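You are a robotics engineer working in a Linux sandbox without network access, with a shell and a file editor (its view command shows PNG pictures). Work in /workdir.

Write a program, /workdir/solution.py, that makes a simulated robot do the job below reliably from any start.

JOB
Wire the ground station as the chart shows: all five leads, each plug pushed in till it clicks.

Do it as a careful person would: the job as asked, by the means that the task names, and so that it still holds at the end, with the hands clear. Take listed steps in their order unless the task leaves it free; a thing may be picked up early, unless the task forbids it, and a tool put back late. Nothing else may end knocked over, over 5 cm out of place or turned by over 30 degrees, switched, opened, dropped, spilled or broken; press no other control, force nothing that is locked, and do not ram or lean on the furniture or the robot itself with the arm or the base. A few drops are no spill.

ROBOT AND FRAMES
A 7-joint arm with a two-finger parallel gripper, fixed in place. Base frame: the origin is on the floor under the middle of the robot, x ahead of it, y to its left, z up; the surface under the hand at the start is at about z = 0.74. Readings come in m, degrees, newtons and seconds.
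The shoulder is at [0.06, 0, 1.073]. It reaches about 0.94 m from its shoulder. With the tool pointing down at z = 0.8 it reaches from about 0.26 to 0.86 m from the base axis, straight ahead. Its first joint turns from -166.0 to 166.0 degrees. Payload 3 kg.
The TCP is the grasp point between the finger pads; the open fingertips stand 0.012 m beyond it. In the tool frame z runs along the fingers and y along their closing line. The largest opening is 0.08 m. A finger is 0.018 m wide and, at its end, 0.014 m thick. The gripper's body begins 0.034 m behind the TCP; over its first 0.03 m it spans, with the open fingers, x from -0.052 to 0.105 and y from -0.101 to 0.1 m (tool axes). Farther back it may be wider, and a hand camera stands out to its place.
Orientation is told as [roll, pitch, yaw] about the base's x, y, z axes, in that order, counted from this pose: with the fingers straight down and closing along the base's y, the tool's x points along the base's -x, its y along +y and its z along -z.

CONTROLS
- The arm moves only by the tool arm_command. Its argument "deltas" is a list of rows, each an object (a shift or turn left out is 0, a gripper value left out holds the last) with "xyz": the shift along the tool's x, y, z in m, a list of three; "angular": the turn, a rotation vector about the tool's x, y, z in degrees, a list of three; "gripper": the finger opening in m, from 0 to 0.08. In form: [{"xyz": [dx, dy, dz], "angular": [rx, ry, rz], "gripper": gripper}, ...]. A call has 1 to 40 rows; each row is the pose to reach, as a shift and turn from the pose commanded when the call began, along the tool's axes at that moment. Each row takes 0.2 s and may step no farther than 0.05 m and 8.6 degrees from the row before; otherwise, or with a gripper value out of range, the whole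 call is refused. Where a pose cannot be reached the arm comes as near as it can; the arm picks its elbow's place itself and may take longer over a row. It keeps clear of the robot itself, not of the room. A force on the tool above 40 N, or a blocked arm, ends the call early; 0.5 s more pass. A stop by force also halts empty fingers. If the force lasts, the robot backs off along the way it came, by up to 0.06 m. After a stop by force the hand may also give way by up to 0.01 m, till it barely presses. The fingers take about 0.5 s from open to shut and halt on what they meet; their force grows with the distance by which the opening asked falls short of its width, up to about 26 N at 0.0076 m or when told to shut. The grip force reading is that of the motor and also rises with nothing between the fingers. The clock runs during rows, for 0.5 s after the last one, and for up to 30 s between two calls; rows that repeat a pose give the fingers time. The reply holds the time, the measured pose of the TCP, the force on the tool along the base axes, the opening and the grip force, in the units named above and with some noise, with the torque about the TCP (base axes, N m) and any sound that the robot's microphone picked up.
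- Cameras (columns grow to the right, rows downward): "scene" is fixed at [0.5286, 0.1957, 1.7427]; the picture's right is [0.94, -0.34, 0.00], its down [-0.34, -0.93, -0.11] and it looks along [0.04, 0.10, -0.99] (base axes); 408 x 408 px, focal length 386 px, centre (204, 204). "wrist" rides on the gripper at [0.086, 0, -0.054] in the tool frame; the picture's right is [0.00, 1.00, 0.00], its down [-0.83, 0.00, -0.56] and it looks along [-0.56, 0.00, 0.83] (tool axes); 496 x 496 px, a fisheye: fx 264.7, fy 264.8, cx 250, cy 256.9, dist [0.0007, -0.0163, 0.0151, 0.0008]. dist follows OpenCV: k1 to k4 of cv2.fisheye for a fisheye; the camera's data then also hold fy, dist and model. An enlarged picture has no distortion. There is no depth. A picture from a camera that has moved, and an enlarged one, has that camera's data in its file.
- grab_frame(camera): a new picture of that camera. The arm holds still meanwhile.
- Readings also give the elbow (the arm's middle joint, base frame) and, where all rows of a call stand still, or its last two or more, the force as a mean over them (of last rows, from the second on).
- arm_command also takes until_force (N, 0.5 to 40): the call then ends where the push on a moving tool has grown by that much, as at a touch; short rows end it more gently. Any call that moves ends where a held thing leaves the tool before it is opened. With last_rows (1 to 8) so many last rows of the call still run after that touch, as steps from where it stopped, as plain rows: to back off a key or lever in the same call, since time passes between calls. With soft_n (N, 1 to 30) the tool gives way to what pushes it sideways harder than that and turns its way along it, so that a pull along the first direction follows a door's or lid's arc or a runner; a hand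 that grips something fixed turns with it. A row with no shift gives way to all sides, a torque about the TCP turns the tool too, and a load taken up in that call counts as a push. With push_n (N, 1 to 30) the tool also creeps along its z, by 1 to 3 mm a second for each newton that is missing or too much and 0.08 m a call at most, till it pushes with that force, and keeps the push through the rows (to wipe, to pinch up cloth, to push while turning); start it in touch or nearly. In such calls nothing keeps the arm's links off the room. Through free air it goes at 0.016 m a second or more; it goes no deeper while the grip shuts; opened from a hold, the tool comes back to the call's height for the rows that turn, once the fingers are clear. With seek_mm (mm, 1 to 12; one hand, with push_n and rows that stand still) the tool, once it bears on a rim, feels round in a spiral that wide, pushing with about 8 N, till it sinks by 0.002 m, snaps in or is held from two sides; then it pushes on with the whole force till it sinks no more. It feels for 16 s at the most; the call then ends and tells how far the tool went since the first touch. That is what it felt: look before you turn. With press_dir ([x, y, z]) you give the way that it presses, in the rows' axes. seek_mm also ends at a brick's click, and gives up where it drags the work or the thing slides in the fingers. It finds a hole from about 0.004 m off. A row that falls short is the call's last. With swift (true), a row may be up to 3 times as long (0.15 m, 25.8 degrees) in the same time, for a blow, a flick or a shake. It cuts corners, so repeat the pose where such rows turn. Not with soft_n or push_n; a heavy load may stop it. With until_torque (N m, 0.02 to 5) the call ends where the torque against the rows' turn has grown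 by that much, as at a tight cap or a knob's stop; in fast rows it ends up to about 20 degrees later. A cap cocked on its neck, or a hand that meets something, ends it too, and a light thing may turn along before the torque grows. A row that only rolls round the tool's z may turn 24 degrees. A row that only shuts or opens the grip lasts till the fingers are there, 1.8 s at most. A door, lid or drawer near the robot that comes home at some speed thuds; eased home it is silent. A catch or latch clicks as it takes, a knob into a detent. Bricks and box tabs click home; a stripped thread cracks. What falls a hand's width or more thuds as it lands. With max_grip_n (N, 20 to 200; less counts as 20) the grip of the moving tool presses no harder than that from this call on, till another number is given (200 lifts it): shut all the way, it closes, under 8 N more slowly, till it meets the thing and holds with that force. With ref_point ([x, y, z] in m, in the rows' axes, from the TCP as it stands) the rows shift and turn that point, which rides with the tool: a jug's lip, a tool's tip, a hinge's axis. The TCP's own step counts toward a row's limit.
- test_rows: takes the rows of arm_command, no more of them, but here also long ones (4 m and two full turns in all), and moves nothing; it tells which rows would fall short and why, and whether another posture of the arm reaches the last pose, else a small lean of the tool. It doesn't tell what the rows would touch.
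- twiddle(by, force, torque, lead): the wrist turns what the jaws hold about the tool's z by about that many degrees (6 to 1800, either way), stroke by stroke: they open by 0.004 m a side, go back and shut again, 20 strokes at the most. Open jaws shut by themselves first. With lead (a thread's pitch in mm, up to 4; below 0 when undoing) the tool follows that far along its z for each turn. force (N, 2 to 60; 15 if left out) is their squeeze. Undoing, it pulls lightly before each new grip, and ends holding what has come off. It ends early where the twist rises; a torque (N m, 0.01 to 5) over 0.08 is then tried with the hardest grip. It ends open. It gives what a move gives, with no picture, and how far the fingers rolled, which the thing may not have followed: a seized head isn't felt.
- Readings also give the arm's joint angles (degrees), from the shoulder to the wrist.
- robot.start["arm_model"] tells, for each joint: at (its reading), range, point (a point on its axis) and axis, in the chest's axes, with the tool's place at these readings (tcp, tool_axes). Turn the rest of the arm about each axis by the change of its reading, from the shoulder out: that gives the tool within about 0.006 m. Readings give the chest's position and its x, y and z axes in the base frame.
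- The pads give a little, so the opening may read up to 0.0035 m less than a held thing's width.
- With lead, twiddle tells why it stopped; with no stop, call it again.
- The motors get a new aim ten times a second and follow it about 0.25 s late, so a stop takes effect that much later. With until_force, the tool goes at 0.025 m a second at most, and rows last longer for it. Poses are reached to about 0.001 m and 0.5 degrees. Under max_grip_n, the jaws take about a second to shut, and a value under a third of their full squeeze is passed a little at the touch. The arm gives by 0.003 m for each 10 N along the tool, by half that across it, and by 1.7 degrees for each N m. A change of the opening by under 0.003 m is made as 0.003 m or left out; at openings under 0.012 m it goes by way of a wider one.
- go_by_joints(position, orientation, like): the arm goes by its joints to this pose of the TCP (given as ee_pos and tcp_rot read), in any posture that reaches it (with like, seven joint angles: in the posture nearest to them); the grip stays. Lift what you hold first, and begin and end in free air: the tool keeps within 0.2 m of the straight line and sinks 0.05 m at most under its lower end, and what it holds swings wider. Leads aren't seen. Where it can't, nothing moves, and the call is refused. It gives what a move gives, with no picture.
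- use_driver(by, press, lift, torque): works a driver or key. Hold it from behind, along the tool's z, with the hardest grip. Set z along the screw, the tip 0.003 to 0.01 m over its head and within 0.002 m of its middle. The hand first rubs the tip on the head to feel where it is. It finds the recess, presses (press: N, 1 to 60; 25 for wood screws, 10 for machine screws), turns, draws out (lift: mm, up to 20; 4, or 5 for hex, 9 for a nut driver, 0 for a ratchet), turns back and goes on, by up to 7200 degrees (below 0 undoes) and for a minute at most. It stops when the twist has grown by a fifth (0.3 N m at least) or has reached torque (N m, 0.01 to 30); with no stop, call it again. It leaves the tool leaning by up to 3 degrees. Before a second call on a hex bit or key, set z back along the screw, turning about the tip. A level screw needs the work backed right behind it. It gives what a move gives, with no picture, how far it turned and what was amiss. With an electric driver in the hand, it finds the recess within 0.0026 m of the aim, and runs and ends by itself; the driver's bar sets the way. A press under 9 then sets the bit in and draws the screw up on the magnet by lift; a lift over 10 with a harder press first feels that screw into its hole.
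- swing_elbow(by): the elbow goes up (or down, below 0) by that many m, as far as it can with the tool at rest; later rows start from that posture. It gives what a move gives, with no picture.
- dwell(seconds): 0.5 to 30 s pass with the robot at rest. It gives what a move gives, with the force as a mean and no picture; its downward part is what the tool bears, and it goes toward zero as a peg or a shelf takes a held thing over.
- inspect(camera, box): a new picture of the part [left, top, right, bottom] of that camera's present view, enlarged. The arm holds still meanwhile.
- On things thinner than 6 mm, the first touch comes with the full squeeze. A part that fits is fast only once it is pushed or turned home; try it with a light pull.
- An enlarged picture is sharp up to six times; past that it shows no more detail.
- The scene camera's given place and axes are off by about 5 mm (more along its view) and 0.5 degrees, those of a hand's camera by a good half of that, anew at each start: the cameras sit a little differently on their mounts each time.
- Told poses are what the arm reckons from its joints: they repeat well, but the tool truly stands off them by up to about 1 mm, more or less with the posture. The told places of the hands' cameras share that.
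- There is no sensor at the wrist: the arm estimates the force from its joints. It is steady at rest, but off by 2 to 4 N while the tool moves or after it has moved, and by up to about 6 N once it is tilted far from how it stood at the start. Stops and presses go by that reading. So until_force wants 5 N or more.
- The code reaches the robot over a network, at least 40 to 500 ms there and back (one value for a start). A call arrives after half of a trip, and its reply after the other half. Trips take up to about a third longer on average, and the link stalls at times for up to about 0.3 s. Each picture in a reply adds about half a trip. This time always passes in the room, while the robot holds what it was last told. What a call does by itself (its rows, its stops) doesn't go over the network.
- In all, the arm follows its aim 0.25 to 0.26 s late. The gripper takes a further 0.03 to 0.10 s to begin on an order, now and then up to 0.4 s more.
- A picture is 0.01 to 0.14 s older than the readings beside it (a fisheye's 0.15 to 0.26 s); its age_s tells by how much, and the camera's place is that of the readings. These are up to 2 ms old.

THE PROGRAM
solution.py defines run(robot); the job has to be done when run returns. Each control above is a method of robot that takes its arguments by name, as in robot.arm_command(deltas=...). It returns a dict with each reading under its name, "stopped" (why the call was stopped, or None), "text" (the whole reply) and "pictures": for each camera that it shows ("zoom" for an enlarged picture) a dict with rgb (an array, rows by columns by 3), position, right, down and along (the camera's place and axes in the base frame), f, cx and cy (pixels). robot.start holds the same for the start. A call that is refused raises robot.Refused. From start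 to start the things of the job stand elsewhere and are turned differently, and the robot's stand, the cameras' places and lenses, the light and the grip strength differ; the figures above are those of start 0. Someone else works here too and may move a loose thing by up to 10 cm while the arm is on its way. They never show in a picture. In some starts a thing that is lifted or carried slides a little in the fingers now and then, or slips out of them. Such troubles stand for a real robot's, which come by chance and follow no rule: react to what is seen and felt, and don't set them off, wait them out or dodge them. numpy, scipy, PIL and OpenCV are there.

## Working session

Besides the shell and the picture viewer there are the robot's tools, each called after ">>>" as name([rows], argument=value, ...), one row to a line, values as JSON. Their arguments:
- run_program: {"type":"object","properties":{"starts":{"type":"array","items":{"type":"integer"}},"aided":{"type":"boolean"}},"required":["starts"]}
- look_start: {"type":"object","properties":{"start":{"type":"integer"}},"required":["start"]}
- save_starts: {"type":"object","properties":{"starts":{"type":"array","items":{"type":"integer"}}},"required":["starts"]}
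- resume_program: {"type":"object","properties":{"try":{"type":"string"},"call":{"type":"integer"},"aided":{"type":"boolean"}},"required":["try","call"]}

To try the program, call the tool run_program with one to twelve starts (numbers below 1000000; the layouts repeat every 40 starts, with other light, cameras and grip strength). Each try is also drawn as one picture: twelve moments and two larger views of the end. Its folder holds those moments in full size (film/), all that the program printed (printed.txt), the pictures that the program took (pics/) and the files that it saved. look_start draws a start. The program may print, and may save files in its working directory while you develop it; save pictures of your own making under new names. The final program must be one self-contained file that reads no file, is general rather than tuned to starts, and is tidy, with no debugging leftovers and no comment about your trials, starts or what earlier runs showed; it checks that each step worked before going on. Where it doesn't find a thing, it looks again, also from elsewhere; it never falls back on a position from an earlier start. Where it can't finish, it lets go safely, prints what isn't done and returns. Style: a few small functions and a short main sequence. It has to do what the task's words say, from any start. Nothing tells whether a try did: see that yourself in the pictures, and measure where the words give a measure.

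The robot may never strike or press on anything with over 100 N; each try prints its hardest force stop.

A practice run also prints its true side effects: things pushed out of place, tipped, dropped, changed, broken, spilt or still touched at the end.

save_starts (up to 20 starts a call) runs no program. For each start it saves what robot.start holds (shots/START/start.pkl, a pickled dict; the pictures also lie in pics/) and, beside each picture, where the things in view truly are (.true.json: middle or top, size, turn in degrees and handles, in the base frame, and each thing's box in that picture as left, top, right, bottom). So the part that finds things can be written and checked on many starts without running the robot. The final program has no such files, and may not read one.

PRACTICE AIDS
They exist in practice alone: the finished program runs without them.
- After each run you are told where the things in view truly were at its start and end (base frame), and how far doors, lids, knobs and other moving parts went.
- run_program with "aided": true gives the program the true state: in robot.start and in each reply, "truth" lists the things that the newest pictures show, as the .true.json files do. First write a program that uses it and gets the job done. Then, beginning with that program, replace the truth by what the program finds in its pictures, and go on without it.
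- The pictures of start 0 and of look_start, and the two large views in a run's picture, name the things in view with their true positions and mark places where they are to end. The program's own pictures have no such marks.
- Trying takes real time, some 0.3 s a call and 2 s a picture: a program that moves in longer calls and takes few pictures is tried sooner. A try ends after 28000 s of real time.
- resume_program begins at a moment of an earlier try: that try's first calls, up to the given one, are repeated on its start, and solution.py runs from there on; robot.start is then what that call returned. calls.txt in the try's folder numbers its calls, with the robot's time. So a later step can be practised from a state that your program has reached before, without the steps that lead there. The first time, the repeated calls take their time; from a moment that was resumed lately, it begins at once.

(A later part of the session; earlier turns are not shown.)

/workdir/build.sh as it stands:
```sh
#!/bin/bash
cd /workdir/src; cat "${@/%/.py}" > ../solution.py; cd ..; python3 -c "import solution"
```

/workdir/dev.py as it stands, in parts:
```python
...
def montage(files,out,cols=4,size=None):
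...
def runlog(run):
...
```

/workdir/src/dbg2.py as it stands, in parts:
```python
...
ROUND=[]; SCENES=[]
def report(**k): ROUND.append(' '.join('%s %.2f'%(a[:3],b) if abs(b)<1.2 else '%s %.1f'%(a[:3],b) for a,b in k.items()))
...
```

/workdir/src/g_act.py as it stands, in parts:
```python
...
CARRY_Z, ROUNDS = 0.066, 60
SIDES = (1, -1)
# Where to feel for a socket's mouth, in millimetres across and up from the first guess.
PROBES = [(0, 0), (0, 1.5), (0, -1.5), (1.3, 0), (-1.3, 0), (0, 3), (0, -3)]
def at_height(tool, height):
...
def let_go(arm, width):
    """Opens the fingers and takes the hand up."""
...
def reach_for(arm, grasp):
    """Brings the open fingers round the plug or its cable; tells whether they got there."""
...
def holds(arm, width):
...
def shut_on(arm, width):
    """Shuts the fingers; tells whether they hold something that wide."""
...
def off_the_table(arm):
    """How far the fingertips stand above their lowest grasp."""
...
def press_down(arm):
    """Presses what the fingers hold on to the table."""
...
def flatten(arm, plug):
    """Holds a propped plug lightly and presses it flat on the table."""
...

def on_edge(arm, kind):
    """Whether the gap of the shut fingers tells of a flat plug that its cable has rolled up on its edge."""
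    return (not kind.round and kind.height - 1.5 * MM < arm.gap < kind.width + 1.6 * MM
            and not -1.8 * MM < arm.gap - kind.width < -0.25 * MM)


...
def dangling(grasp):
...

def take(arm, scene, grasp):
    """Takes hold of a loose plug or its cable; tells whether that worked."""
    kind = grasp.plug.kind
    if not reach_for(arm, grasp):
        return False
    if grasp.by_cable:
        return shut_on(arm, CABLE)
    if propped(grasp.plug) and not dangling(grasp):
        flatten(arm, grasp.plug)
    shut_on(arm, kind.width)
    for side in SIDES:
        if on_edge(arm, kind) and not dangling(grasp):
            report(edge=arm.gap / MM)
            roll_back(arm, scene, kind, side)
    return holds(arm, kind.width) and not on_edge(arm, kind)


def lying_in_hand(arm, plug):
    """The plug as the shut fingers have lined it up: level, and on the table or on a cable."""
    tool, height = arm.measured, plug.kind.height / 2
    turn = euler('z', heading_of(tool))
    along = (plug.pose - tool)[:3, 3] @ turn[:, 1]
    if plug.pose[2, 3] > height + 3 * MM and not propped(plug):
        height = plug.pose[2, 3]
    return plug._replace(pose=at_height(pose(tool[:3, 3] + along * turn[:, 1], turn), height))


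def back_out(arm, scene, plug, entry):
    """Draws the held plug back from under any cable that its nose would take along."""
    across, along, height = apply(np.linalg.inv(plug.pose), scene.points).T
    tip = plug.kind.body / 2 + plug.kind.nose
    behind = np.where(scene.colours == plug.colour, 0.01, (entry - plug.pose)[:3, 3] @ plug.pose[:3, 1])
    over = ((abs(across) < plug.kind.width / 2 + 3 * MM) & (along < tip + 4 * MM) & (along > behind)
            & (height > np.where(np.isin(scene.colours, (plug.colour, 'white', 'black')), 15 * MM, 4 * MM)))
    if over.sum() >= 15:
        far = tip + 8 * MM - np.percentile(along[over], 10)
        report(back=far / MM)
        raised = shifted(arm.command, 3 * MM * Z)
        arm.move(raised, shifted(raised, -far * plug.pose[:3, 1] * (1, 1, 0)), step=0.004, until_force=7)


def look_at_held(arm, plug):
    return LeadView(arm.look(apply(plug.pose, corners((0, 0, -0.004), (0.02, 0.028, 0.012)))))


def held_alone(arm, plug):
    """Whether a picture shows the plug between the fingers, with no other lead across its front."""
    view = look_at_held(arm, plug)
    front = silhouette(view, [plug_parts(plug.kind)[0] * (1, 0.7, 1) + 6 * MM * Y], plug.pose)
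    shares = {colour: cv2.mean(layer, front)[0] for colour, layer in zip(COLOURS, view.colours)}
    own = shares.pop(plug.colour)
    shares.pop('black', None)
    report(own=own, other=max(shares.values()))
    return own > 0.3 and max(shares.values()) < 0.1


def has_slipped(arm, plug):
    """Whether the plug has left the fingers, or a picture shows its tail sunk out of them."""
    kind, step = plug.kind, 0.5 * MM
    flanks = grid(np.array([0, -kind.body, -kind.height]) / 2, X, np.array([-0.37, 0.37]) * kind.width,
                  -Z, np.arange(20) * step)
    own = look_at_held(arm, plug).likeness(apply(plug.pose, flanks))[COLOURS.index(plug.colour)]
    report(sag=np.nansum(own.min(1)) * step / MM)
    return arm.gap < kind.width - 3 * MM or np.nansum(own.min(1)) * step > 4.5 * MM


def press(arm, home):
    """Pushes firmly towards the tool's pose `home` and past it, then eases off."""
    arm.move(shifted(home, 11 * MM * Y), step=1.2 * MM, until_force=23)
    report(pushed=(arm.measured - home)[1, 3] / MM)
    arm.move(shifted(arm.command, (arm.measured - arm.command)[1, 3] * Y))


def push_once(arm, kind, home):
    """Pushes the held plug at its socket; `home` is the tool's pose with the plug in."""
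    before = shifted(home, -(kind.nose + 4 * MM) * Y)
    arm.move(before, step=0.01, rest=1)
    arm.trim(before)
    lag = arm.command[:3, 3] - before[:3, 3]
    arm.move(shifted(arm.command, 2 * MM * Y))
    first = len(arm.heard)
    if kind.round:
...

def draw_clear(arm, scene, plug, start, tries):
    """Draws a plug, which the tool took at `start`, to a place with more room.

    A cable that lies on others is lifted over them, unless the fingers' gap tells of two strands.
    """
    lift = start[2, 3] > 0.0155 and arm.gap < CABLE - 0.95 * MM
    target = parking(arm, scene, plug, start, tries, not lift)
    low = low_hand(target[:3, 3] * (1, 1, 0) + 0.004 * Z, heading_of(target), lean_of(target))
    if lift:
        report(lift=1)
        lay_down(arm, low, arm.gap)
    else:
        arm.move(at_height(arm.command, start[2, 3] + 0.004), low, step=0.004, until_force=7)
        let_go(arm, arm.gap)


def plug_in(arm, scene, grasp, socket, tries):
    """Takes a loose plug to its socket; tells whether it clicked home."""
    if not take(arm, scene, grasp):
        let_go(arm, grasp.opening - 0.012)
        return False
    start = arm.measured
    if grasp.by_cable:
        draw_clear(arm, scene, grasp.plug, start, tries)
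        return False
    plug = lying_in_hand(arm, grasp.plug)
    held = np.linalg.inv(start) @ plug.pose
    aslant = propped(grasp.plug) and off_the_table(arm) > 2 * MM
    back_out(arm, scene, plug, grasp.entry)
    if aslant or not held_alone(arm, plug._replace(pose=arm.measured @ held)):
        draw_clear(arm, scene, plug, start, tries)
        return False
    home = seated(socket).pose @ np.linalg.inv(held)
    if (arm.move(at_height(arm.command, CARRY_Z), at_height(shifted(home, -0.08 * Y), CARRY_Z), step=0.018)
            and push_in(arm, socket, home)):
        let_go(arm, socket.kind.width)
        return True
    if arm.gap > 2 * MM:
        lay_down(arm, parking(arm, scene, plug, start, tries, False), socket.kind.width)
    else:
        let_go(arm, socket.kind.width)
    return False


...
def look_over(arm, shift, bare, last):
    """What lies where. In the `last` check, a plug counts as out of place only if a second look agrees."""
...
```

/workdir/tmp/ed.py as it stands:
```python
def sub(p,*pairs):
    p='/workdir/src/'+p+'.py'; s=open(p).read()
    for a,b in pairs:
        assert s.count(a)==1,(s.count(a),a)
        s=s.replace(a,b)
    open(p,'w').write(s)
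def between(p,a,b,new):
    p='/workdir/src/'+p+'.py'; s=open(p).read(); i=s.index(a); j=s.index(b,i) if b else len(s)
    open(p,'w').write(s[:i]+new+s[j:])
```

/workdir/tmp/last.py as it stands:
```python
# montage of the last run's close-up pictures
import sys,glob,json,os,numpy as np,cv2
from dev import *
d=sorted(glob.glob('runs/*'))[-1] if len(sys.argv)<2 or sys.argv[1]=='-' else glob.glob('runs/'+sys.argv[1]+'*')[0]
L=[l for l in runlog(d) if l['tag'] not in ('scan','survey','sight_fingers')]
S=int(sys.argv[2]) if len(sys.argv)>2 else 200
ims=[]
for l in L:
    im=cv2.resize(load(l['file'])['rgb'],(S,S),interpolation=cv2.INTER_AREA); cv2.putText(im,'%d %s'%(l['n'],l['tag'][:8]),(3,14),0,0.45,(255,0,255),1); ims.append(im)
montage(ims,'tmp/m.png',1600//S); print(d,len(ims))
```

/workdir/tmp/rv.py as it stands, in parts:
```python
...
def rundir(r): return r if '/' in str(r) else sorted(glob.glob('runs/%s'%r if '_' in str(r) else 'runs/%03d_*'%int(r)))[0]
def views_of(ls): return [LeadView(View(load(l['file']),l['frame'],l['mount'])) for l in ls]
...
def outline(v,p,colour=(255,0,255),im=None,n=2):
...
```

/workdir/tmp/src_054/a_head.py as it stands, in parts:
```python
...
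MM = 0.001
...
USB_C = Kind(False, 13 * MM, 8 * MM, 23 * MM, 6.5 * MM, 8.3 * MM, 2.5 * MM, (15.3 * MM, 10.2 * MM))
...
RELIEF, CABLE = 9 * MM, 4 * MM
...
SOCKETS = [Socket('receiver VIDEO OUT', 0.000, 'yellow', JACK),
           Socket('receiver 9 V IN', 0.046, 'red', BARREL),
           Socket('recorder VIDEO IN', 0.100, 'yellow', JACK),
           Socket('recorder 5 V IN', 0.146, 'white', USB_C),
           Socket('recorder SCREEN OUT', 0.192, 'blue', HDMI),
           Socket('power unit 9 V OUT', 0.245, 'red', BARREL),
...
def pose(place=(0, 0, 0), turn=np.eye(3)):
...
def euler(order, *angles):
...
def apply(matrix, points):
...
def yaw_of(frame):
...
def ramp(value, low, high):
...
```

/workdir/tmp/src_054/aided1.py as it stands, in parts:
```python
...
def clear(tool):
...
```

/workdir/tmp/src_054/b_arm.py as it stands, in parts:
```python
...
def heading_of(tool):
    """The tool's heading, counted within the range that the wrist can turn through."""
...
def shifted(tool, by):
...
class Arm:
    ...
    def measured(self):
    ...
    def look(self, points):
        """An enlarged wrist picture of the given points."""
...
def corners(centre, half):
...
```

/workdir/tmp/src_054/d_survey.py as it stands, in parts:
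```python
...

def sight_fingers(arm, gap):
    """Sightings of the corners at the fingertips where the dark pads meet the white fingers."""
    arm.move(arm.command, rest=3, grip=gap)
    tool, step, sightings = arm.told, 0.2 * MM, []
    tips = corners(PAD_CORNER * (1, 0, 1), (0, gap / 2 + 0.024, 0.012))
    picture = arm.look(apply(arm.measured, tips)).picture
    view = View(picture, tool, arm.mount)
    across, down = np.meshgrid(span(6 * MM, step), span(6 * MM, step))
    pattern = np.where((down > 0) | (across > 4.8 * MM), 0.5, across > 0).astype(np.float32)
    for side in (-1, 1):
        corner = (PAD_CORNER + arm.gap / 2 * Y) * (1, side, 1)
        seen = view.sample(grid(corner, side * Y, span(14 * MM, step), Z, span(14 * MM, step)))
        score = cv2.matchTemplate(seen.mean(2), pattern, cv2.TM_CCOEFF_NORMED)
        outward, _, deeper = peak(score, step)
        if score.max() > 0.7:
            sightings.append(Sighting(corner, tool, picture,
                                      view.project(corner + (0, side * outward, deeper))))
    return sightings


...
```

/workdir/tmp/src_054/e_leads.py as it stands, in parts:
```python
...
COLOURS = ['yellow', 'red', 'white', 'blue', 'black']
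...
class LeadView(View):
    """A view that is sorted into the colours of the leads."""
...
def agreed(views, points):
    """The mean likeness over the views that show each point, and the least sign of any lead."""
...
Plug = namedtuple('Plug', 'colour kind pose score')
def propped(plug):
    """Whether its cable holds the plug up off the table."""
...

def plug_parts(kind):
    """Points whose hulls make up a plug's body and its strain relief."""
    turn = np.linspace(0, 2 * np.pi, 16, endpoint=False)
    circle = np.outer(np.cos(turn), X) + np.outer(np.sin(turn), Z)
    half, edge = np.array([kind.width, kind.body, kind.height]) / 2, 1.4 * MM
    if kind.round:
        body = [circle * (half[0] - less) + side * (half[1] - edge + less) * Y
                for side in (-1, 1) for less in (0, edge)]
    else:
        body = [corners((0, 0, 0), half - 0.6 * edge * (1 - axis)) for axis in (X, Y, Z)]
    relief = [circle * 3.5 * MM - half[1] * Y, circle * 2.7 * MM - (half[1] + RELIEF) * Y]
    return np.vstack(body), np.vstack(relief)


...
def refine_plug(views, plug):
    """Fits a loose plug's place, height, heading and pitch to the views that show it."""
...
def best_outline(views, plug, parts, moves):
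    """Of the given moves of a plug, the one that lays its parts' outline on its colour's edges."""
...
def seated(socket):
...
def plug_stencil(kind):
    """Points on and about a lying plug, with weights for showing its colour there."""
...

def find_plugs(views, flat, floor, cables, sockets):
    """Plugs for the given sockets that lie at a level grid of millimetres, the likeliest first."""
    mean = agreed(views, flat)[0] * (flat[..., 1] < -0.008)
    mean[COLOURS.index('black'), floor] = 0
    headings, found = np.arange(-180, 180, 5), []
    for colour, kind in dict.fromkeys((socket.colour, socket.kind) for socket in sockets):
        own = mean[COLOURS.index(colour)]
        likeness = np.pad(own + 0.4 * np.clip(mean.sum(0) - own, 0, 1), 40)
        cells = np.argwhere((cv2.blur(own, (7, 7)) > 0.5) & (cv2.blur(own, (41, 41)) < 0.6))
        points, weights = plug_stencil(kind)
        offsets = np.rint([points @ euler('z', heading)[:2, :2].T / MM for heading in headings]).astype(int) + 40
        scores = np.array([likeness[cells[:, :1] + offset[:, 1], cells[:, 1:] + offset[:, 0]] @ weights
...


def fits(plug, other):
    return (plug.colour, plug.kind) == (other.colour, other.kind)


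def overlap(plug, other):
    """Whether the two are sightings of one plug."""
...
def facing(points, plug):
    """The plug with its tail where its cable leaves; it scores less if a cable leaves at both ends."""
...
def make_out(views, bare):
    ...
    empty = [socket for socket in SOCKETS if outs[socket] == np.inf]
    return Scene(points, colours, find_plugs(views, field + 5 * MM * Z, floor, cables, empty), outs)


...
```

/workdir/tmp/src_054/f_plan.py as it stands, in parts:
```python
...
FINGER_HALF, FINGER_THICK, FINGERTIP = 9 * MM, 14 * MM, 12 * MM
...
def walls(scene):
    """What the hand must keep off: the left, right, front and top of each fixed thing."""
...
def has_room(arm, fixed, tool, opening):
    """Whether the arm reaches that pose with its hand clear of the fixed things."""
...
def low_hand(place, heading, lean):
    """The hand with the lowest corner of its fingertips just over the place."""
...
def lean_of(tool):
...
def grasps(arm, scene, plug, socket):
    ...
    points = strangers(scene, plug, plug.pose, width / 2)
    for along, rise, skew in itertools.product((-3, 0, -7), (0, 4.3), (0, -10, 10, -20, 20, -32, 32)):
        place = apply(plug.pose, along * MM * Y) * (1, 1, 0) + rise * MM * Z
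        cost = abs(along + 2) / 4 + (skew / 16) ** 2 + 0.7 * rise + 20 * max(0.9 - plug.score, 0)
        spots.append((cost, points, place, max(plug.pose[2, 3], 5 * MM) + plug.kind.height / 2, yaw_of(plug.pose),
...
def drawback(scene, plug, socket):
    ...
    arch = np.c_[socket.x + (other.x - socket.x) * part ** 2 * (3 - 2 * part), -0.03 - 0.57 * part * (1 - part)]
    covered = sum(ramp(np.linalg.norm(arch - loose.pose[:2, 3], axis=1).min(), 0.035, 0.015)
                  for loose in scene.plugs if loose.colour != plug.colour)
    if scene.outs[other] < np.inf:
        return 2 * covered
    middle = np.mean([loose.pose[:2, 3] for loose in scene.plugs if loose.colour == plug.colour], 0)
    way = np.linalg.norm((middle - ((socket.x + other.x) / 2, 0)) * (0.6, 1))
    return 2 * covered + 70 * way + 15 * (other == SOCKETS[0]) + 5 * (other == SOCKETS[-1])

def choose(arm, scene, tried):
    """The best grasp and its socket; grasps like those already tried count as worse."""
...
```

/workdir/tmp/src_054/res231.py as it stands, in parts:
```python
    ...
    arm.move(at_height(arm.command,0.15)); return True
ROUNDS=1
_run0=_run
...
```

>>> resume_program(try="050_start194", call=773)

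```text
start 194: the program ran to its end; ended at 1166 s after 57 calls; force stops 0; side effects: none; picture: runs/055_start194/film.png
truly, at the start (base frame, m): yellow lead middle [0.266, 0.518, 0.742]; yellow lead plug middle [0.323, 0.6, 0.745], turned -49.0 degrees; yellow lead plug middle [0.355, 0.564, 0.745], turned -49.0 degrees; red lead middle [0.333, 0.414, 0.744]; red lead plug middle [0.373, 0.526, 0.745], turned -27.0 degrees; red lead plug middle [0.405, 0.502, 0.745], turned -30.0 degrees; white lead middle [0.361, 0.372, 0.742]; white lead plug middle [0.44, 0.447, 0.744], turned -55.0 degrees; white lead plug middle [0.45, 0.397, 0.744], turned -53.0 degrees; blue lead middle [0.488, 0.285, 0.742]; blue lead plug middle [0.557, 0.377, 0.745], turned -42.0 degrees; blue lead plug middle [0.592, 0.344, 0.745], turned -42.0 degrees; black lead middle [0.481, 0.192, 0.742]; black lead plug middle [0.528, 0.278, 0.745], turned -42.0 degrees; black lead plug middle [0.563, 0.245, 0.745], turned -42.0 degrees
truly, at the end (base frame, m): yellow lead middle [0.312, 0.552, 0.759]; yellow lead plug middle [0.344, 0.652, 0.776], turned -45.0 degrees; yellow lead plug middle [0.415, 0.582, 0.776], turned -45.0 degrees; red lead middle [0.369, 0.477, 0.758]; red lead plug middle [0.374, 0.617, 0.776], turned -44.0 degrees; red lead plug middle [0.515, 0.477, 0.776], turned -47.0 degrees; white lead middle [0.429, 0.358, 0.755]; white lead plug middle [0.328, 0.398, 0.747], turned -12.0 degrees; white lead plug middle [0.549, 0.441, 0.775], turned -35.0 degrees; blue lead middle [0.475, 0.373, 0.758]; blue lead plug middle [0.477, 0.514, 0.776], turned -44.0 degrees; blue lead plug middle [0.623, 0.368, 0.776], turned -45.0 degrees; black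 lead middle [0.556, 0.306, 0.763]; black lead plug middle [0.58, 0.412, 0.776], turned -45.0 degrees; black lead plug middle [0.66, 0.332, 0.776], turned -45.0 degrees; lithium cell middle [0.884, 0.085, 0.779], turned 135.0 degrees
   !! call 27 stopped in row 2: the held thing left the tool; the commanded pose is now the measured one [1.0, -1.0, 0.4]
r0 n15 3 whi (176,-211,7) h35 s1.14 c0.2 p-4 a-3 edg 13.0 rol -1.00 gap 12.7 z 13.5 fla 13.7 gap 7.5 f -0.10 edg 7.5 rol 1.00 gap 14.0 z 13.9 fla 14.0 gap 13.3 f 0.60 | dz 1.2 F0 gap 0.3 MISS | --
Not done: the white lead is not plugged into recorder 5 V IN.
9 of 10 plugs have clicked home.
rounds 1 cal 0 0.00 outs [0.5, 1.0, 0.8, inf, 0.7, 1.3, 4.9, 0.8, 0.9, 3.0] real 64
```

```bash
cd /workdir && ./py tmp/last.py - 380; sed -n 17,60p runs/055_start194/calls.txt | cut -c1-170
```

```text
runs/055_start194 4
17 28.7 s arm_command
18 28.8 s inspect
19 31.5 s arm_command
20 31.6 s inspect
21 34.3 s arm_command
22 34.4 s inspect
23 36.9 s arm_command
24 37.0 s inspect
25 39.9 s arm_command
26 40.0 s inspect
27 42.3 s arm_command
28 42.4 s inspect
29 44.0 s arm_command
30 44.1 s inspect
31 45.6 s arm_command
32 45.8 s inspect
33 47.2 s arm_command
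34 47.4 s inspect
35 49.0 s arm_command
36 49.1 s inspect
37 50.6 s arm_command
38 50.7 s inspect
39 70.5 s arm_command
40 71.5 s arm_command
41 74.9 s arm_command
42 75.7 s arm_command
43 76.7 s arm_command
44 77.7 s arm_command
45 77.8 s inspect
46 79.5 s arm_command
47 81.2 s arm_command
48 81.3 s inspect
49 82.8 s arm_command
50 84.0 s arm_command
51 85.0 s arm_command
52 86.0 s arm_command
53 86.8 s arm_command
54 89.2 s arm_command
55 92.6 s arm_command
56 93.5 s arm_command
57 94.7 s arm_command
58 96.1 s arm_command
59 97.5 s arm_command
60 97.6 s inspect
```

View /workdir/tmp/m.png

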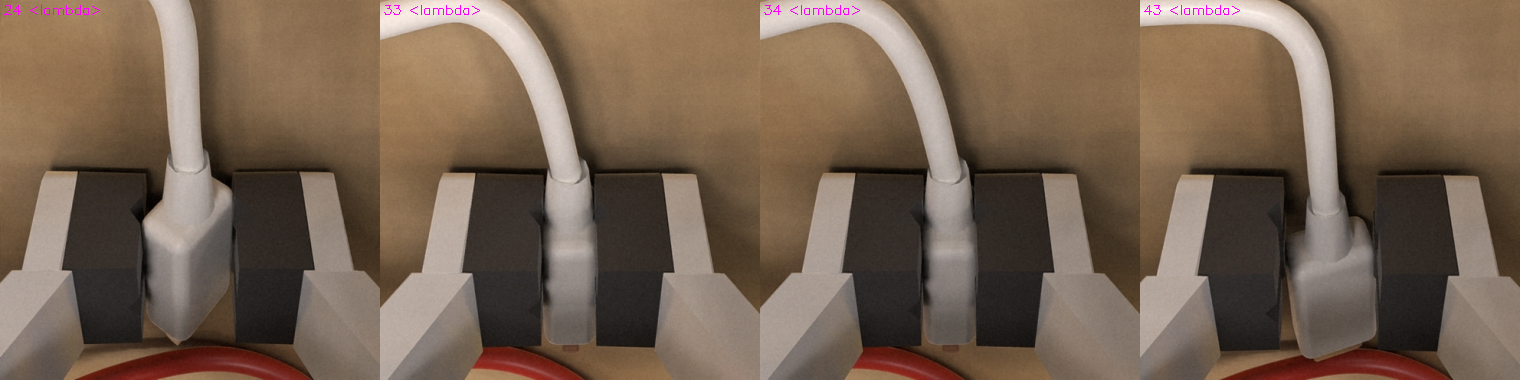

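```bash
cd /workdir && cat > tmp/t_r2.py <<'EOF'
from rv import *
def roll_fit(view, tool, colour, kind):
    heading=heading_of(tool)
    plug=Plug(colour,kind,pose(tool[:3,3]*(1,1,0),euler('z',heading)),1)
    moves=[pose((0,a*MM,(kind.width*abs(np.sin(np.radians(r)))+kind.height*np.cos(np.radians(r)))/2),euler('y',r)) for r in range(-75,91,15) for a in range(-6,11,1)]
    m=best_outline([view],plug,plug_parts(kind),moves)
    return np.degrees(np.arctan2(m[0,2],m[0,0])),m[1,3]/MM,plug._replace(pose=plug.pose@m)
ims=[]
for run in sys.argv[1:]:
  for l in runlog(rundir(run)):
    if l['tag'] in('scan','survey','sight_fingers') or l['gap']>0.016: continue
    v=views_of([l])[0]; t=time.time()
    r,a,p=roll_fit(v,l['tool'],'white',USB_C); 
    im=cv2.resize(outline(v,p),(200,200),interpolation=cv2.INTER_AREA); cv2.putText(im,'%d r%d a%d g%.1f'%(l['n'],round(r),round(a),l['gap']*1e3),(3,14),0,0.45,(255,0,255),1); ims.append(im)
print(time.time()-t)
montage(ims,'tmp/m.png',8)
EOF
./py tmp/t_r2.py 052_start194 053_start194 054_start194 055_start194
```

```text
0.0864400863647461
```

View /workdir/tmp/m.png

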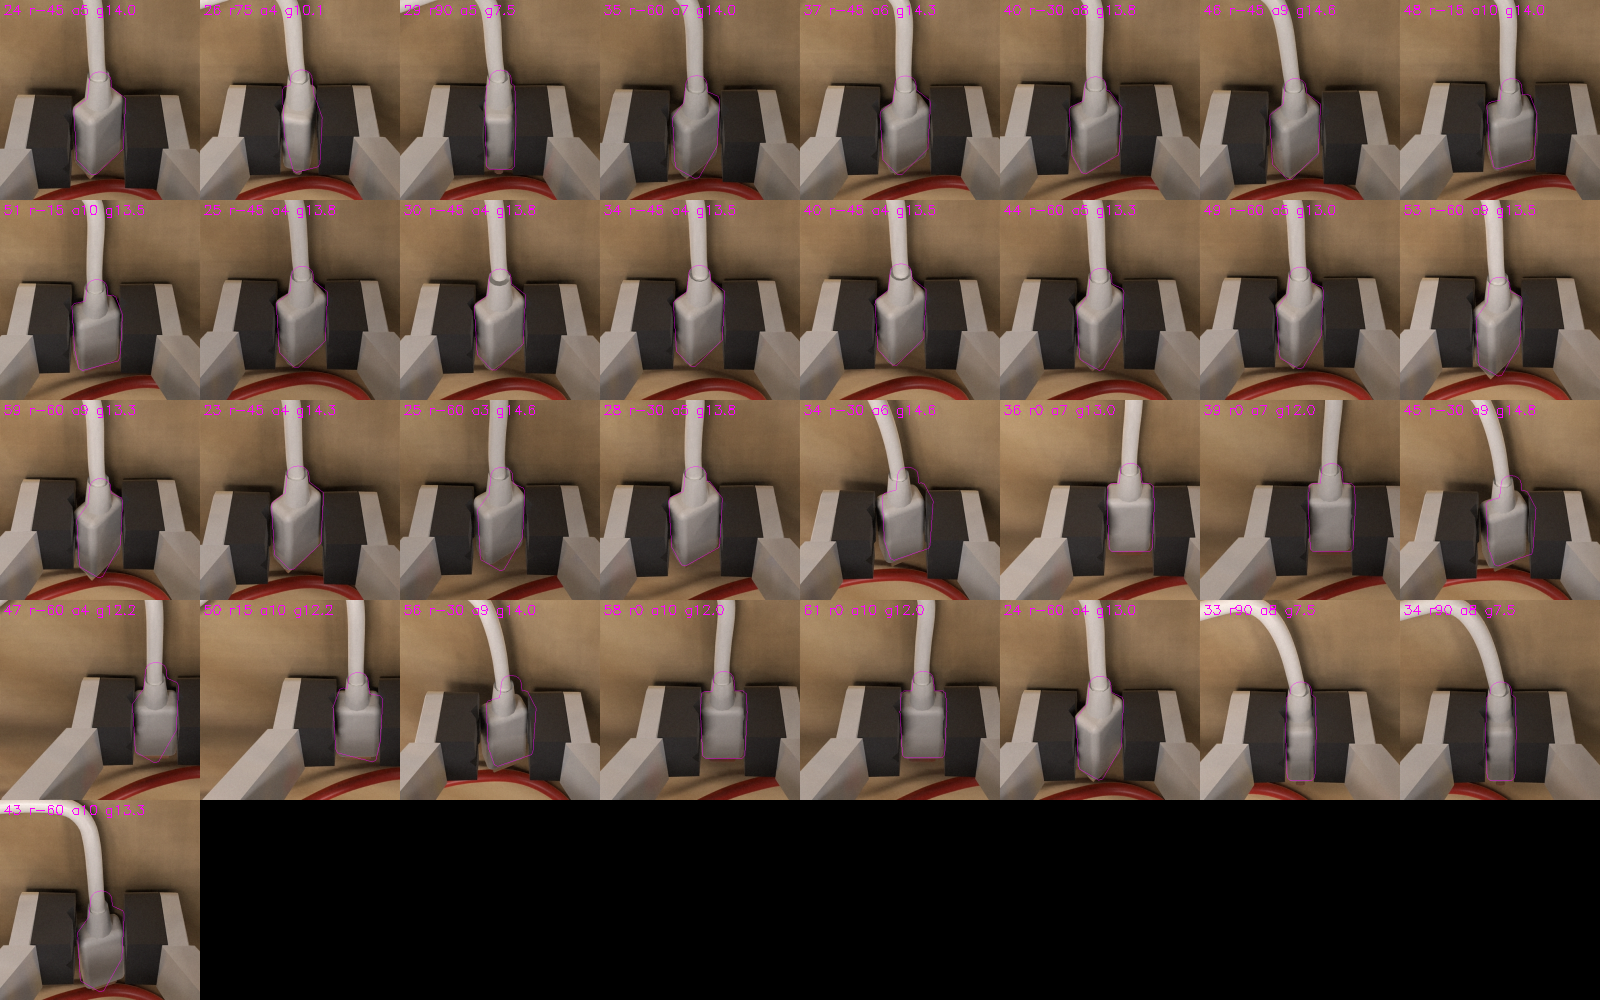

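```bash
cd /workdir/tmp && cat > e2.py <<'EOF'
from ed import *
between('g_act','def on_edge(arm, kind):','def lying_in_hand', '''def look_at_held(arm, plug):
    return LeadView(arm.look(apply(plug.pose, corners((0, 0, -0.004), (0.02, 0.028, 0.012)))))


def on_edge(arm, kind):
    """Whether the gap of the shut fingers tells of a flat plug that its cable has rolled up on its edge."""
    return (not kind.round and kind.height - 1.5 * MM < arm.gap < kind.width + 1.6 * MM
            and not -1.8 * MM < arm.gap - kind.width < -0.25 * MM)


def sight_held(arm, plug):
    """The held plug, put level where a picture shows it, and the side of it that is rolled up (or 0)."""
    kind = plug.kind
    plug = plug._replace(pose=pose(arm.measured[:3, 3] * (1, 1, 0), euler('z', heading_of(arm.measured))))
    moves = [pose((0, along * MM, abs(turn[2]) @ (kind.width, 0, kind.height) / 2), turn)
             for turn in (euler('y', roll) for roll in range(-75, 76, 15)) for along in range(-6, 13)]
    move = best_outline([look_at_held(arm, plug)], plug, plug_parts(kind), moves)
    report(sine=move[2, 0], along=move[1, 3] / MM, gap=arm.gap / MM)
    return plug._replace(pose=plug.pose @ pose((0, move[1, 3], kind.height / 2))), np.sign(move[2, 0])


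def roll_down(arm, scene, plug, side):
    """Takes the plug in a light grip and draws it sideways over the table, so that its raised side comes down."""
    width, axis = plug.kind.width, at_height(plug.pose, plug.kind.width / 2)
    low = low_hand(apply(plug.pose, -2 * MM * Y) * (1, 1, 0), yaw_of(plug.pose), lean_of(arm.command))
    tilted = axis @ pose(turn=euler('y', -10 * side)) @ np.linalg.inv(axis) @ shifted(low, 4.2 * MM * Z)
    path = [shifted(low, MM * (far * side * axis[:3, 0] + up * Z)) for far, up in ((3, 3.2), (22, -1.5))]
    if not all(has_room(arm, walls(scene), each, width + 8 * MM) for each in (tilted, *path)):
        return False
    arm.move(arm.command, grip=width + 8 * MM)
    arm.move(tilted, rest=1)
    arm.move(arm.command, rest=1, grip=width - 0.3 * MM)
    arm.move(*path, step=1.5 * MM, until_force=20)
    report(roll=side, gap=arm.gap / MM, z=arm.measured[2, 3] / MM)
    arm.move(pose(arm.measured[:3, 3], low[:3, :3]))
    shut_on(arm, width)
    press_down(arm)
    return True


def lay_flat(arm, scene, plug):
    """Brings a held plug down from its edge; gives it as it then lies."""
    plug, side = sight_held(arm, plug)
    for _ in range(3):
        if side and on_edge(arm, plug.kind) and roll_down(arm, scene, plug, side):
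            plug, side = sight_held(arm, plug)
    return plug


''')
sub('g_act',('SIDES = (1, -1)\n',''),('''def look_at_held(arm, plug):
    return LeadView(arm.look(apply(plug.pose, corners((0, 0, -0.004), (0.02, 0.028, 0.012)))))


def held_alone''','def held_alone'),
('def back_out(arm, scene, plug, entry):','''def take(arm, scene, grasp):
    """Takes hold of a loose plug or its cable; gives the plug as it then lies, or None if that failed."""
    plug = grasp.plug
    if not reach_for(arm, grasp):
        return None
    if grasp.by_cable:
        return plug if shut_on(arm, CABLE) else None
    if propped(plug) and not dangling(plug):
        flatten(arm, plug)
    taken = shut_on(arm, plug.kind.width)
    if on_edge(arm, plug.kind) and off_the_table(arm) < 3 * MM:
        return lay_flat(arm, scene, plug)
    return lying_in_hand(arm, plug) if taken else None


def back_out(arm, scene, plug, entry):'''),
('''    if not take(arm, scene, grasp):
        let_go''','''    plug = take(arm, scene, grasp)
    if plug is None:
        let_go'''),
('''draw_clear(arm, scene, grasp.plug, start, tries)
        return False
    plug = lying_in_hand(arm, grasp.plug)
''','''draw_clear(arm, scene, plug, start, tries)
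        return False
'''),
('''    aslant = propped(grasp.plug) and off_the_table(arm) > 2 * MM
''','''    aslant = not holds(arm, plug.kind.width) or (propped(grasp.plug) and off_the_table(arm) > 2 * MM)
'''))
sub('e_leads',('''def plug_parts(kind):''','''def dangling(plug):
    """Whether the plug hangs in the air."""
    return plug.pose[2, 3] > 0.02


def plug_parts(kind):'''))
between('e_leads','def find_plugs(','def fits(','''def likely_plugs(views, flat, floor, cables, sockets):
    """Whatever looks like a plug for one of the sockets, at a level grid of millimetres."""
    mean = agreed(views, flat)[0] * (flat[..., 1] < -0.008)
    mean[COLOURS.index('black'), floor] = 0
    headings = np.arange(-180, 180, 5)
    for colour, kind in dict.fromkeys((socket.colour, socket.kind) for socket in sockets):
        own = mean[COLOURS.index(colour)]
        likeness = np.pad(own + 0.4 * np.clip(mean.sum(0) - own, 0, 1), 40)
        cells = np.argwhere((cv2.blur(own, (7, 7)) > 0.5) & (cv2.blur(own, (41, 41)) < 0.6))
        points, weights = plug_stencil(kind)
        offsets = np.rint([points @ euler('z', heading)[:2, :2].T / MM for heading in headings]).astype(int) + 40
        scores = np.array([likeness[cells[:, :1] + offset[:, 1], cells[:, 1:] + offset[:, 0]] @ weights
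                           for offset in offsets])
        while scores.size and scores.max() > 0.6:
            turn, cell = np.unravel_index(scores.argmax(), scores.shape)
            place = pose(flat[tuple(cells[cell])], euler('z', headings[turn]))
            yield facing(cables[colour], Plug(colour, kind, place, scores.max()))
            scores[:, np.linalg.norm(cells - cells[cell], axis=1) < 4] = 0


def find_plugs(views, field, floor, cables, empty):
    """The plugs for the empty sockets, on the table or hanging over it, the likeliest first."""
    found = list(likely_plugs(views, field + 5 * MM * Z, floor, cables, empty))
    found += [plug._replace(score=plug.score - 0.2)
              for plug in likely_plugs(views, field + 25 * MM * Z, floor, cables, empty)
              if plug.score > 0.85 and not any(overlap(seated(each), plug) for each in SOCKETS if each not in empty)]
    plugs = []
    for plug in sorted(found, key=lambda plug: -plug.score):
        wanted = sum(fits(plug, socket) for socket in empty) > sum(fits(plug, other) for other in plugs)
        if wanted and not any(overlap(other, plug) for other in plugs):
            plug = refine_plug(views, plug)
            if not any(overlap(other, plug) for other in plugs):
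                plugs.append(plug)
    return plugs


''')
sub('e_leads',('find_plugs(views, field + 5 * MM * Z, floor, cables, empty), outs)','find_plugs(views, field, floor, cables, empty), outs)'))
sub('f_plan',('''    for along, rise, skew in itertools.product((-3, 0, -7), (0, 4.3), (0, -10, 10, -20, 20, -32, 32)):
        place = apply(plug.pose, along * MM * Y) * (1, 1, 0) + rise * MM * Z
''','''    level = plug.pose[2, 3] - 0.009 if dangling(plug) else 0
    for along, rise, skew in itertools.product((-3, 0, -7), (0, 4.3), (0, -10, 10, -20, 20, -32, 32)):
        place = apply(plug.pose, along * MM * Y) * (1, 1, 0) + (level + rise * MM) * Z
'''),
('''    covered = sum(ramp(np.linalg.norm(arch - loose.pose[:2, 3], axis=1).min(), 0.035, 0.015)
                  for loose in scene.plugs if loose.colour != plug.colour)
    if scene.outs[other] < np.inf:
        return 2 * covered
''','''    covered = sum(ramp(np.linalg.norm(arch - loose.pose[:2, 3], axis=1).min(), 0.035, 0.015)
                  * (5 if loose.colour == 'white' else 2) for loose in scene.plugs if loose.colour != plug.colour)
    if scene.outs[other] < np.inf:
        return covered
'''),('return 2 * covered + 70','return covered + 70'))
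EOF
python3 e2.py; cd ..; ./build.sh a_head b_arm c_station d_survey e_leads f_plan g_act dbg dbg2 verbose res194; sed -n '/^def drawback/,/^def choose/p' src/f_plan.py
```

```text
def drawback(scene, plug, socket):
    """How much harder this plug, if it goes in next, makes the rest of the job.

    Its lead will hang over the plugs under its arch, and sweep others along on its way there.
    """
    other = next(other for other in SOCKETS if other.colour == socket.colour and other != socket)
    part = np.linspace(0, 1, 60)
    arch = np.c_[socket.x + (other.x - socket.x) * part ** 2 * (3 - 2 * part), -0.03 - 0.57 * part * (1 - part)]
    covered = sum(ramp(np.linalg.norm(arch - loose.pose[:2, 3], axis=1).min(), 0.035, 0.015)
                  * (5 if loose.colour == 'white' else 2) for loose in scene.plugs if loose.colour != plug.colour)
    if scene.outs[other] < np.inf:
        return covered
    middle = np.mean([loose.pose[:2, 3] for loose in scene.plugs if loose.colour == plug.colour], 0)
    way = np.linalg.norm((middle - ((socket.x + other.x) / 2, 0)) * (0.6, 1))
    return covered + 70 * way + 15 * (other == SOCKETS[0]) + 5 * (other == SOCKETS[-1])


def choose(arm, scene, tried):
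```

>>> resume_program(try="050_start194", call=773)

```text
start 194: the program ran to its end; ended at 1207 s after 99 calls; force stops 0; side effects: none; picture: runs/056_start194/film.png
truly, at the start (base frame, m): yellow lead middle [0.266, 0.518, 0.742]; yellow lead plug middle [0.323, 0.6, 0.745], turned -49.0 degrees; yellow lead plug middle [0.355, 0.564, 0.745], turned -49.0 degrees; red lead middle [0.333, 0.414, 0.744]; red lead plug middle [0.373, 0.526, 0.745], turned -27.0 degrees; red lead plug middle [0.405, 0.502, 0.745], turned -30.0 degrees; white lead middle [0.361, 0.372, 0.742]; white lead plug middle [0.44, 0.447, 0.744], turned -55.0 degrees; white lead plug middle [0.45, 0.397, 0.744], turned -53.0 degrees; blue lead middle [0.488, 0.285, 0.742]; blue lead plug middle [0.557, 0.377, 0.745], turned -42.0 degrees; blue lead plug middle [0.592, 0.344, 0.745], turned -42.0 degrees; black lead middle [0.481, 0.192, 0.742]; black lead plug middle [0.528, 0.278, 0.745], turned -42.0 degrees; black lead plug middle [0.563, 0.245, 0.745], turned -42.0 degrees
truly, at the end (base frame, m): yellow lead middle [0.312, 0.552, 0.759]; yellow lead plug middle [0.344, 0.652, 0.776], turned -45.0 degrees; yellow lead plug middle [0.415, 0.582, 0.776], turned -45.0 degrees; red lead middle [0.368, 0.478, 0.757]; red lead plug middle [0.374, 0.617, 0.776], turned -44.0 degrees; red lead plug middle [0.515, 0.477, 0.776], turned -47.0 degrees; white lead middle [0.446, 0.427, 0.766]; white lead plug middle [0.446, 0.548, 0.776], turned -45.0 degrees; white lead plug middle [0.548, 0.441, 0.775], turned -36.0 degrees; blue lead middle [0.475, 0.374, 0.756]; blue lead plug middle [0.477, 0.514, 0.776], turned -44.0 degrees; blue lead plug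 middle [0.623, 0.368, 0.776], turned -45.0 degrees; black lead middle [0.556, 0.307, 0.762]; black lead plug middle [0.58, 0.412, 0.776], turned -45.0 degrees; black lead plug middle [0.66, 0.332, 0.776], turned -45.0 degrees; wiring chart middle [0.704, 0.674, 0.888], turned -49.0 degrees
r0 n15 3 whi (176,-211,7) h35 s1.18 c0.2 p-4 a-3 sin 0.71 alo 5.0 gap 13.5 rol 1.00 gap 14.0 z 14.1 fla 14.2 gap 13.3 f 0.70 sin 0.26 alo 3.0 gap 13.3 rol 1.00 gap 13.5 z 12.9 fla 12.8 gap 12.7 f 16.1 sin 0.26 alo 0.00 gap 12.7 | dz 0.1 F4 gap -0.3 | own 0.95 oth 0.00 sag 0.00 pus -4.5 sag 0.00 pus -7.0 sag 0.00 pus 0.02 OK
10 of 10 plugs have clicked home.
rounds 1 cal 0 0.00 outs [0.9, 1.0, 1.2, 0.3, 1.0, 0.8, 4.9, 1.0, 0.5, 2.5] real 155
```

```bash
cd /workdir && cat > src/xs.py <<'EOF'

def rd(arm, scene, plug, side, far2, up2, less, tilt, rise):
    width, axis = plug.kind.width, at_height(plug.pose, plug.kind.width / 2)
    low = low_hand(apply(plug.pose, -2 * MM * Y) * (1, 1, 0), yaw_of(plug.pose), lean_of(arm.command))
    tilted = axis @ pose(turn=euler('y', -tilt * side)) @ np.linalg.inv(axis) @ shifted(low, rise * MM * Z)
    path = [shifted(low, MM * (far * side * axis[:3, 0] + up * Z)) for far, up in ((3, rise-1), (far2, up2))]
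    arm.move(arm.command, grip=width + 8 * MM)
    arm.move(tilted, rest=1)
    arm.move(arm.command, rest=1, grip=width - less * MM)
    report(g=arm.gap/MM,ff=arm.reading['finger_force'])
    ok=arm.move(*path, step=1.5 * MM, until_force=20)
    report(ok=ok*1.0, far=np.linalg.norm((arm.measured-low)[:2,3])/MM, gap=arm.gap / MM, z=arm.measured[2, 3] / MM,F=arm.reading['wrist_force'][2])
    arm.move(pose(arm.measured[:3, 3], low[:3, :3]))
    shut_on(arm, width)

def wire(arm, clicked):
    clicked += SOCKETS
    scene = look_over(arm, 0, None, False)
    grasp, socket = choose(arm, scene, [])
    plug = grasp.plug
    reach_for(arm, grasp)
    low = arm.command
    for t in TESTS:
        ROUND.clear()
        shut_on(arm,0.013)
        plug,side=sight_held(arm,plug)
        rd(arm,scene,plug,1,*t)
        plug,side=sight_held(arm,plug)
        print(t,' '.join(ROUND))
        arm.move(shifted(arm.command, 3 * MM * Z), shifted(low, 3 * MM * Z), low, step=0.003)
        arm.move(arm.command, grip=0.022, rest=2)
    let_go(arm, 0.013)
TESTS = [(22,-4,0.3,10,4.2), (22,-1.5,-0.5,10,4.2), (22,-4,-0.5,10,4.2), (22,-3,0.3,16,5),(22,-1.5,0.3,10,4.2),(14,-4,-0.5,10,4.2)]
EOF
./build.sh a_head b_arm c_station d_survey e_leads f_plan g_act dbg dbg2 verbose res194 xs
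```

```text
(no output)
```

>>> resume_program(try="050_start194", call=773)

```text
start 194: the program ran to its end; ended at 1209 s after 87 calls; force stops 3, the hardest at 40 N; side effects: none; picture: runs/057_start194/film.png
truly, at the start (base frame, m): yellow lead middle [0.266, 0.518, 0.742]; yellow lead plug middle [0.323, 0.6, 0.745], turned -49.0 degrees; yellow lead plug middle [0.355, 0.564, 0.745], turned -49.0 degrees; red lead middle [0.333, 0.414, 0.744]; red lead plug middle [0.373, 0.526, 0.745], turned -27.0 degrees; red lead plug middle [0.405, 0.502, 0.745], turned -30.0 degrees; white lead middle [0.361, 0.372, 0.742]; white lead plug middle [0.44, 0.447, 0.744], turned -55.0 degrees; white lead plug middle [0.45, 0.397, 0.744], turned -53.0 degrees; blue lead middle [0.488, 0.285, 0.742]; blue lead plug middle [0.557, 0.377, 0.745], turned -42.0 degrees; blue lead plug middle [0.592, 0.344, 0.745], turned -42.0 degrees; black lead middle [0.481, 0.192, 0.742]; black lead plug middle [0.528, 0.278, 0.745], turned -42.0 degrees; black lead plug middle [0.563, 0.245, 0.745], turned -42.0 degrees
truly, at the end (base frame, m): yellow lead middle [0.312, 0.552, 0.759]; yellow lead plug middle [0.344, 0.652, 0.776], turned -45.0 degrees; yellow lead plug middle [0.415, 0.582, 0.776], turned -45.0 degrees; red lead middle [0.369, 0.477, 0.758]; red lead plug middle [0.374, 0.617, 0.776], turned -44.0 degrees; red lead plug middle [0.515, 0.477, 0.776], turned -47.0 degrees; white lead middle [0.436, 0.35, 0.754]; white lead plug middle [0.328, 0.385, 0.747], turned -2.0 degrees; white lead plug middle [0.549, 0.441, 0.775], turned -35.0 degrees; blue lead middle [0.475, 0.374, 0.758]; blue lead plug middle [0.477, 0.514, 0.776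], turned -44.0 degrees; blue lead plug middle [0.623, 0.368, 0.776], turned -45.0 degrees; black lead middle [0.556, 0.306, 0.765]; black lead plug middle [0.58, 0.412, 0.776], turned -45.0 degrees; black lead plug middle [0.66, 0.332, 0.776], turned -45.0 degrees
(22, -4, 0.3, 10, 4.2) sin 0.87 alo 4.0 gap 13.0 g 14.3 ff 8.0 ok 0.00 far 19.6 gap 13.8 z 12.8 F 4.4 sin 0.26 alo 2.0 gap 13.0
   !! call 36 stopped in row 18: the force on the tool passed its limit at 40 N (the readings are from after the stop); the commanded pose is now the measured one [-0.7, 0.0, -0.2]
(22, -1.5, -0.5, 10, 4.2) sin 0.87 alo 4.0 gap 13.5 g 14.6 ff 5.0 ok 0.00 far 18.8 gap 13.8 z 13.1 F -0.20 sin 0.26 alo 4.0 gap 13.0
   !! call 47 stopped in row 13: the held thing left the tool; the commanded pose is now the measured one [-0.5, -1.5, 1.1]
(22, -4, -0.5, 10, 4.2) sin 0.87 alo 4.0 gap 13.8 g 14.6 ff 4.3 ok 0.00 far 13.7 gap 12.2 z 12.9 F 1.10 sin 0.00 alo 5.0 gap 12.2
   !! call 57 stopped in row 2: the held thing left the tool; the commanded pose is now the measured one [0.0, -1.8, 2.3]
(22, -3, 0.3, 16, 5) sin 0.71 alo 5.0 gap 13.8 g 12.0 ff 28.7 ok 0.00 far 14.8 gap 12.0 z 17.1 F 0.10 sin 0.00 alo 5.0 gap 12.0
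(22, -1.5, 0.3, 10, 4.2) sin 0.71 alo 6.0 gap 13.8 g 14.3 ff 7.7 ok 1.00 far 20.6 gap 13.8 z 12.8 F 7.1 sin 0.26 alo 2.0 gap 13.0
   !! call 73 stopped in row 10: the force on the tool passed its limit at 40 N (the readings are from after the stop); the commanded pose is now the measured one [1.3, -0.3, 0.6]
   !! call 80 stopped in row 10: the force on the tool passed its limit at 40 N (the readings are from after the stop); the commanded pose is now the measured one [0.1, -1.0, 1.8]
(14, -4, -0.5, 10, 4.2) sin 0.87 alo 4.0 gap 13.5 g 14.8 ff 3.8 ok 0.00 far 7.3 gap 14.0 z 12.8 F 1.8 sin 0.26 alo 3.0 gap 13.0
10 of 10 plugs have clicked home.
rounds 0 cal 0 0.00 outs [0.8, 0.8, 1.2, inf, 0.5, 1.1, 4.5, 0.5, 0.5, 0.8] real 174
```

```bash
cd /workdir && python3 - <<'EOF'
s=open('src/xs.py').read()
s=s.replace('''    shut_on(arm, width)

def wire''','''    if off_the_table(arm)>2*MM:
        arm.move(arm.command, rest=1, grip=width-0.6*MM)
        report(LOOSE=arm.gap/MM,ff=arm.reading['finger_force'])
        press_down(arm)
    shut_on(arm, width)

def wire''')
s=s[:s.index('TESTS = ')]+'TESTS = [(22,0,0.3,16,6), (22,0,-0.5,16,6), (22,0,0.3,20,7.5), (22,0,1.5,16,6),(22,0,-0.5,14,5.3),(22,0,0.3,16,5),(22,0,-1.2,16,6)]\n'
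open('src/xs.py','w').write(s)
EOF
./build.sh a_head b_arm c_station d_survey e_leads f_plan g_act dbg dbg2 verbose res194 xs
```

```text
(no output)
```

>>> resume_program(try="050_start194", call=773)

```text
start 194: the program ran to its end; ended at 1243 s after 106 calls; force stops 1, the hardest at 40 N; side effects: none; picture: runs/058_start194/film.png
truly, at the start (base frame, m): yellow lead middle [0.266, 0.518, 0.742]; yellow lead plug middle [0.323, 0.6, 0.745], turned -49.0 degrees; yellow lead plug middle [0.355, 0.564, 0.745], turned -49.0 degrees; red lead middle [0.333, 0.414, 0.744]; red lead plug middle [0.373, 0.526, 0.745], turned -27.0 degrees; red lead plug middle [0.405, 0.502, 0.745], turned -30.0 degrees; white lead middle [0.361, 0.372, 0.742]; white lead plug middle [0.44, 0.447, 0.744], turned -55.0 degrees; white lead plug middle [0.45, 0.397, 0.744], turned -53.0 degrees; blue lead middle [0.488, 0.285, 0.742]; blue lead plug middle [0.557, 0.377, 0.745], turned -42.0 degrees; blue lead plug middle [0.592, 0.344, 0.745], turned -42.0 degrees; black lead middle [0.481, 0.192, 0.742]; black lead plug middle [0.528, 0.278, 0.745], turned -42.0 degrees; black lead plug middle [0.563, 0.245, 0.745], turned -42.0 degrees
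truly, at the end (base frame, m): yellow lead middle [0.312, 0.552, 0.759]; yellow lead plug middle [0.344, 0.652, 0.776], turned -45.0 degrees; yellow lead plug middle [0.415, 0.582, 0.776], turned -45.0 degrees; red lead middle [0.369, 0.477, 0.758]; red lead plug middle [0.374, 0.617, 0.776], turned -44.0 degrees; red lead plug middle [0.515, 0.477, 0.776], turned -47.0 degrees; white lead middle [0.437, 0.349, 0.754]; white lead plug middle [0.33, 0.387, 0.747], turned -2.0 degrees; white lead plug middle [0.549, 0.441, 0.776], turned -36.0 degrees; blue lead middle [0.475, 0.373, 0.758]; blue lead plug middle [0.477, 0.514, 0.776], turned -44.0 degrees; blue lead plug middle [0.623, 0.368, 0.776], turned -45.0 degrees; black lead middle [0.556, 0.306, 0.765]; black lead plug middle [0.58, 0.412, 0.776], turned -45.0 degrees; black lead plug middle [0.66, 0.332, 0.776], turned -45.0 degrees
   !! call 27 stopped in row 16: the held thing left the tool; the commanded pose is now the measured one [0.2, -0.5, 0.5]
(22, 0, 0.3, 16, 6) sin 0.87 alo 4.0 gap 13.0 g 14.0 ff 8.1 ok 0.00 far 16.2 gap 12.2 z 15.4 F 0.50 LOO 12.2 ff 29.6 fla 14.8 gap 12.0 f 0.00 fla 14.7 gap 12.0 f 0.90 fla 14.3 gap 12.0 f 20.6 sin 0.00 alo 3.0 gap 12.0
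(22, 0, -0.5, 16, 6) sin -0.87 alo 3.0 gap 13.8 g 13.8 ff 0.90 ok 1.00 far 20.8 gap 13.5 z 12.9 F 5.3 sin 0.00 alo 6.0 gap 12.2
(22, 0, 0.3, 20, 7.5) sin 0.87 alo 6.0 gap 13.8 g 13.3 ff 1.5 ok 1.00 far 21.1 gap 13.0 z 12.9 F 4.7 sin 0.00 alo 4.0 gap 12.2
(22, 0, 1.5, 16, 6) sin 0.87 alo 5.0 gap 13.8 g 13.0 ff 4.2 ok 1.00 far 21.1 gap 12.7 z 14.7 F 6.6 sin 0.00 alo 3.0 gap 12.0
(22, 0, -0.5, 14, 5.3) sin 0.71 alo 4.0 gap 13.5 g 13.8 ff 1.7 ok 1.00 far 20.9 gap 13.5 z 12.8 F 1.3 sin 0.00 alo 6.0 gap 12.2
(22, 0, 0.3, 16, 5) sin 0.87 alo 4.0 gap 12.7 g 13.0 ff 1.6 ok 1.00 far 20.7 gap 13.0 z 13.0 F 3.7 sin 0.00 alo 7.0 gap 12.2
   !! call 93 stopped in row 1: the force on the tool passed its limit at 40 N (the readings are from after the stop); the commanded pose is now the measured one [1.7, -1.3, 0.7]
(22, 0, -1.2, 16, 6) sin 0.87 alo 8.0 gap 13.8 g 13.3 ff 4.0 ok 1.00 far 21.5 gap 13.0 z 13.3 F 3.9 sin 0.00 alo 7.0 gap 12.2
10 of 10 plugs have clicked home.
rounds 0 cal 0 0.00 outs [0.8, 1.2, 0.8, inf, 0.5, 1.0, 4.5, 1.0, 0.2, 1.0] real 207
```

```bash
cd /workdir/tmp && cat > e3.py <<'EOF'
from ed import *
between('g_act','def roll_down(arm, scene, plug, side):','def lay_flat','''def roll_down(arm, scene, plug, side):
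    """Takes the plug aslant in a light grip and draws it along the table, so that its raised side comes down."""
    width, axis = plug.kind.width, at_height(plug.pose, plug.kind.width / 2)
    opening, tilt = width + 8 * MM, 16
    rise = (opening / 2 + FINGER_THICK) * np.sin(np.radians(tilt)) - 0.8 * MM
    low = low_hand(apply(plug.pose, -2 * MM * Y) * (1, 1, 0), yaw_of(plug.pose), lean_of(arm.command))
    tilted = axis @ pose(turn=euler('y', -tilt * side)) @ np.linalg.inv(axis) @ shifted(low, rise * Z)
    path = [shifted(low, far * side * axis[:3, 0] + up * Z) for far, up in ((0.003, rise - MM), (0.022, 0))]
    if not all(has_room(arm, walls(scene), each, opening) for each in (tilted, *path)):
        return False
    arm.move(arm.command, grip=opening)
    arm.move(tilted, rest=1)
    arm.move(arm.command, rest=1, grip=width - 0.3 * MM)
    arm.move(*path, step=1.5 * MM, until_force=20)
    report(roll=side, gap=arm.gap / MM, z=arm.measured[2, 3] / MM)
    arm.move(pose(arm.measured[:3, 3], low[:3, :3]))
    shut_on(arm, width)
    press_down(arm)
    return True


''')
sub('g_act',('arm.gap - kind.width < -0.25 * MM','arm.gap - kind.width < -0.45 * MM'))
EOF
python3 e3.py; cd ..; sed -i 's/^ROUNDS=1/ROUNDS=5/' src/res231.py; ./build.sh a_head b_arm c_station d_survey e_leads f_plan g_act dbg dbg2 verbose res231
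```

```text
(no output)
```

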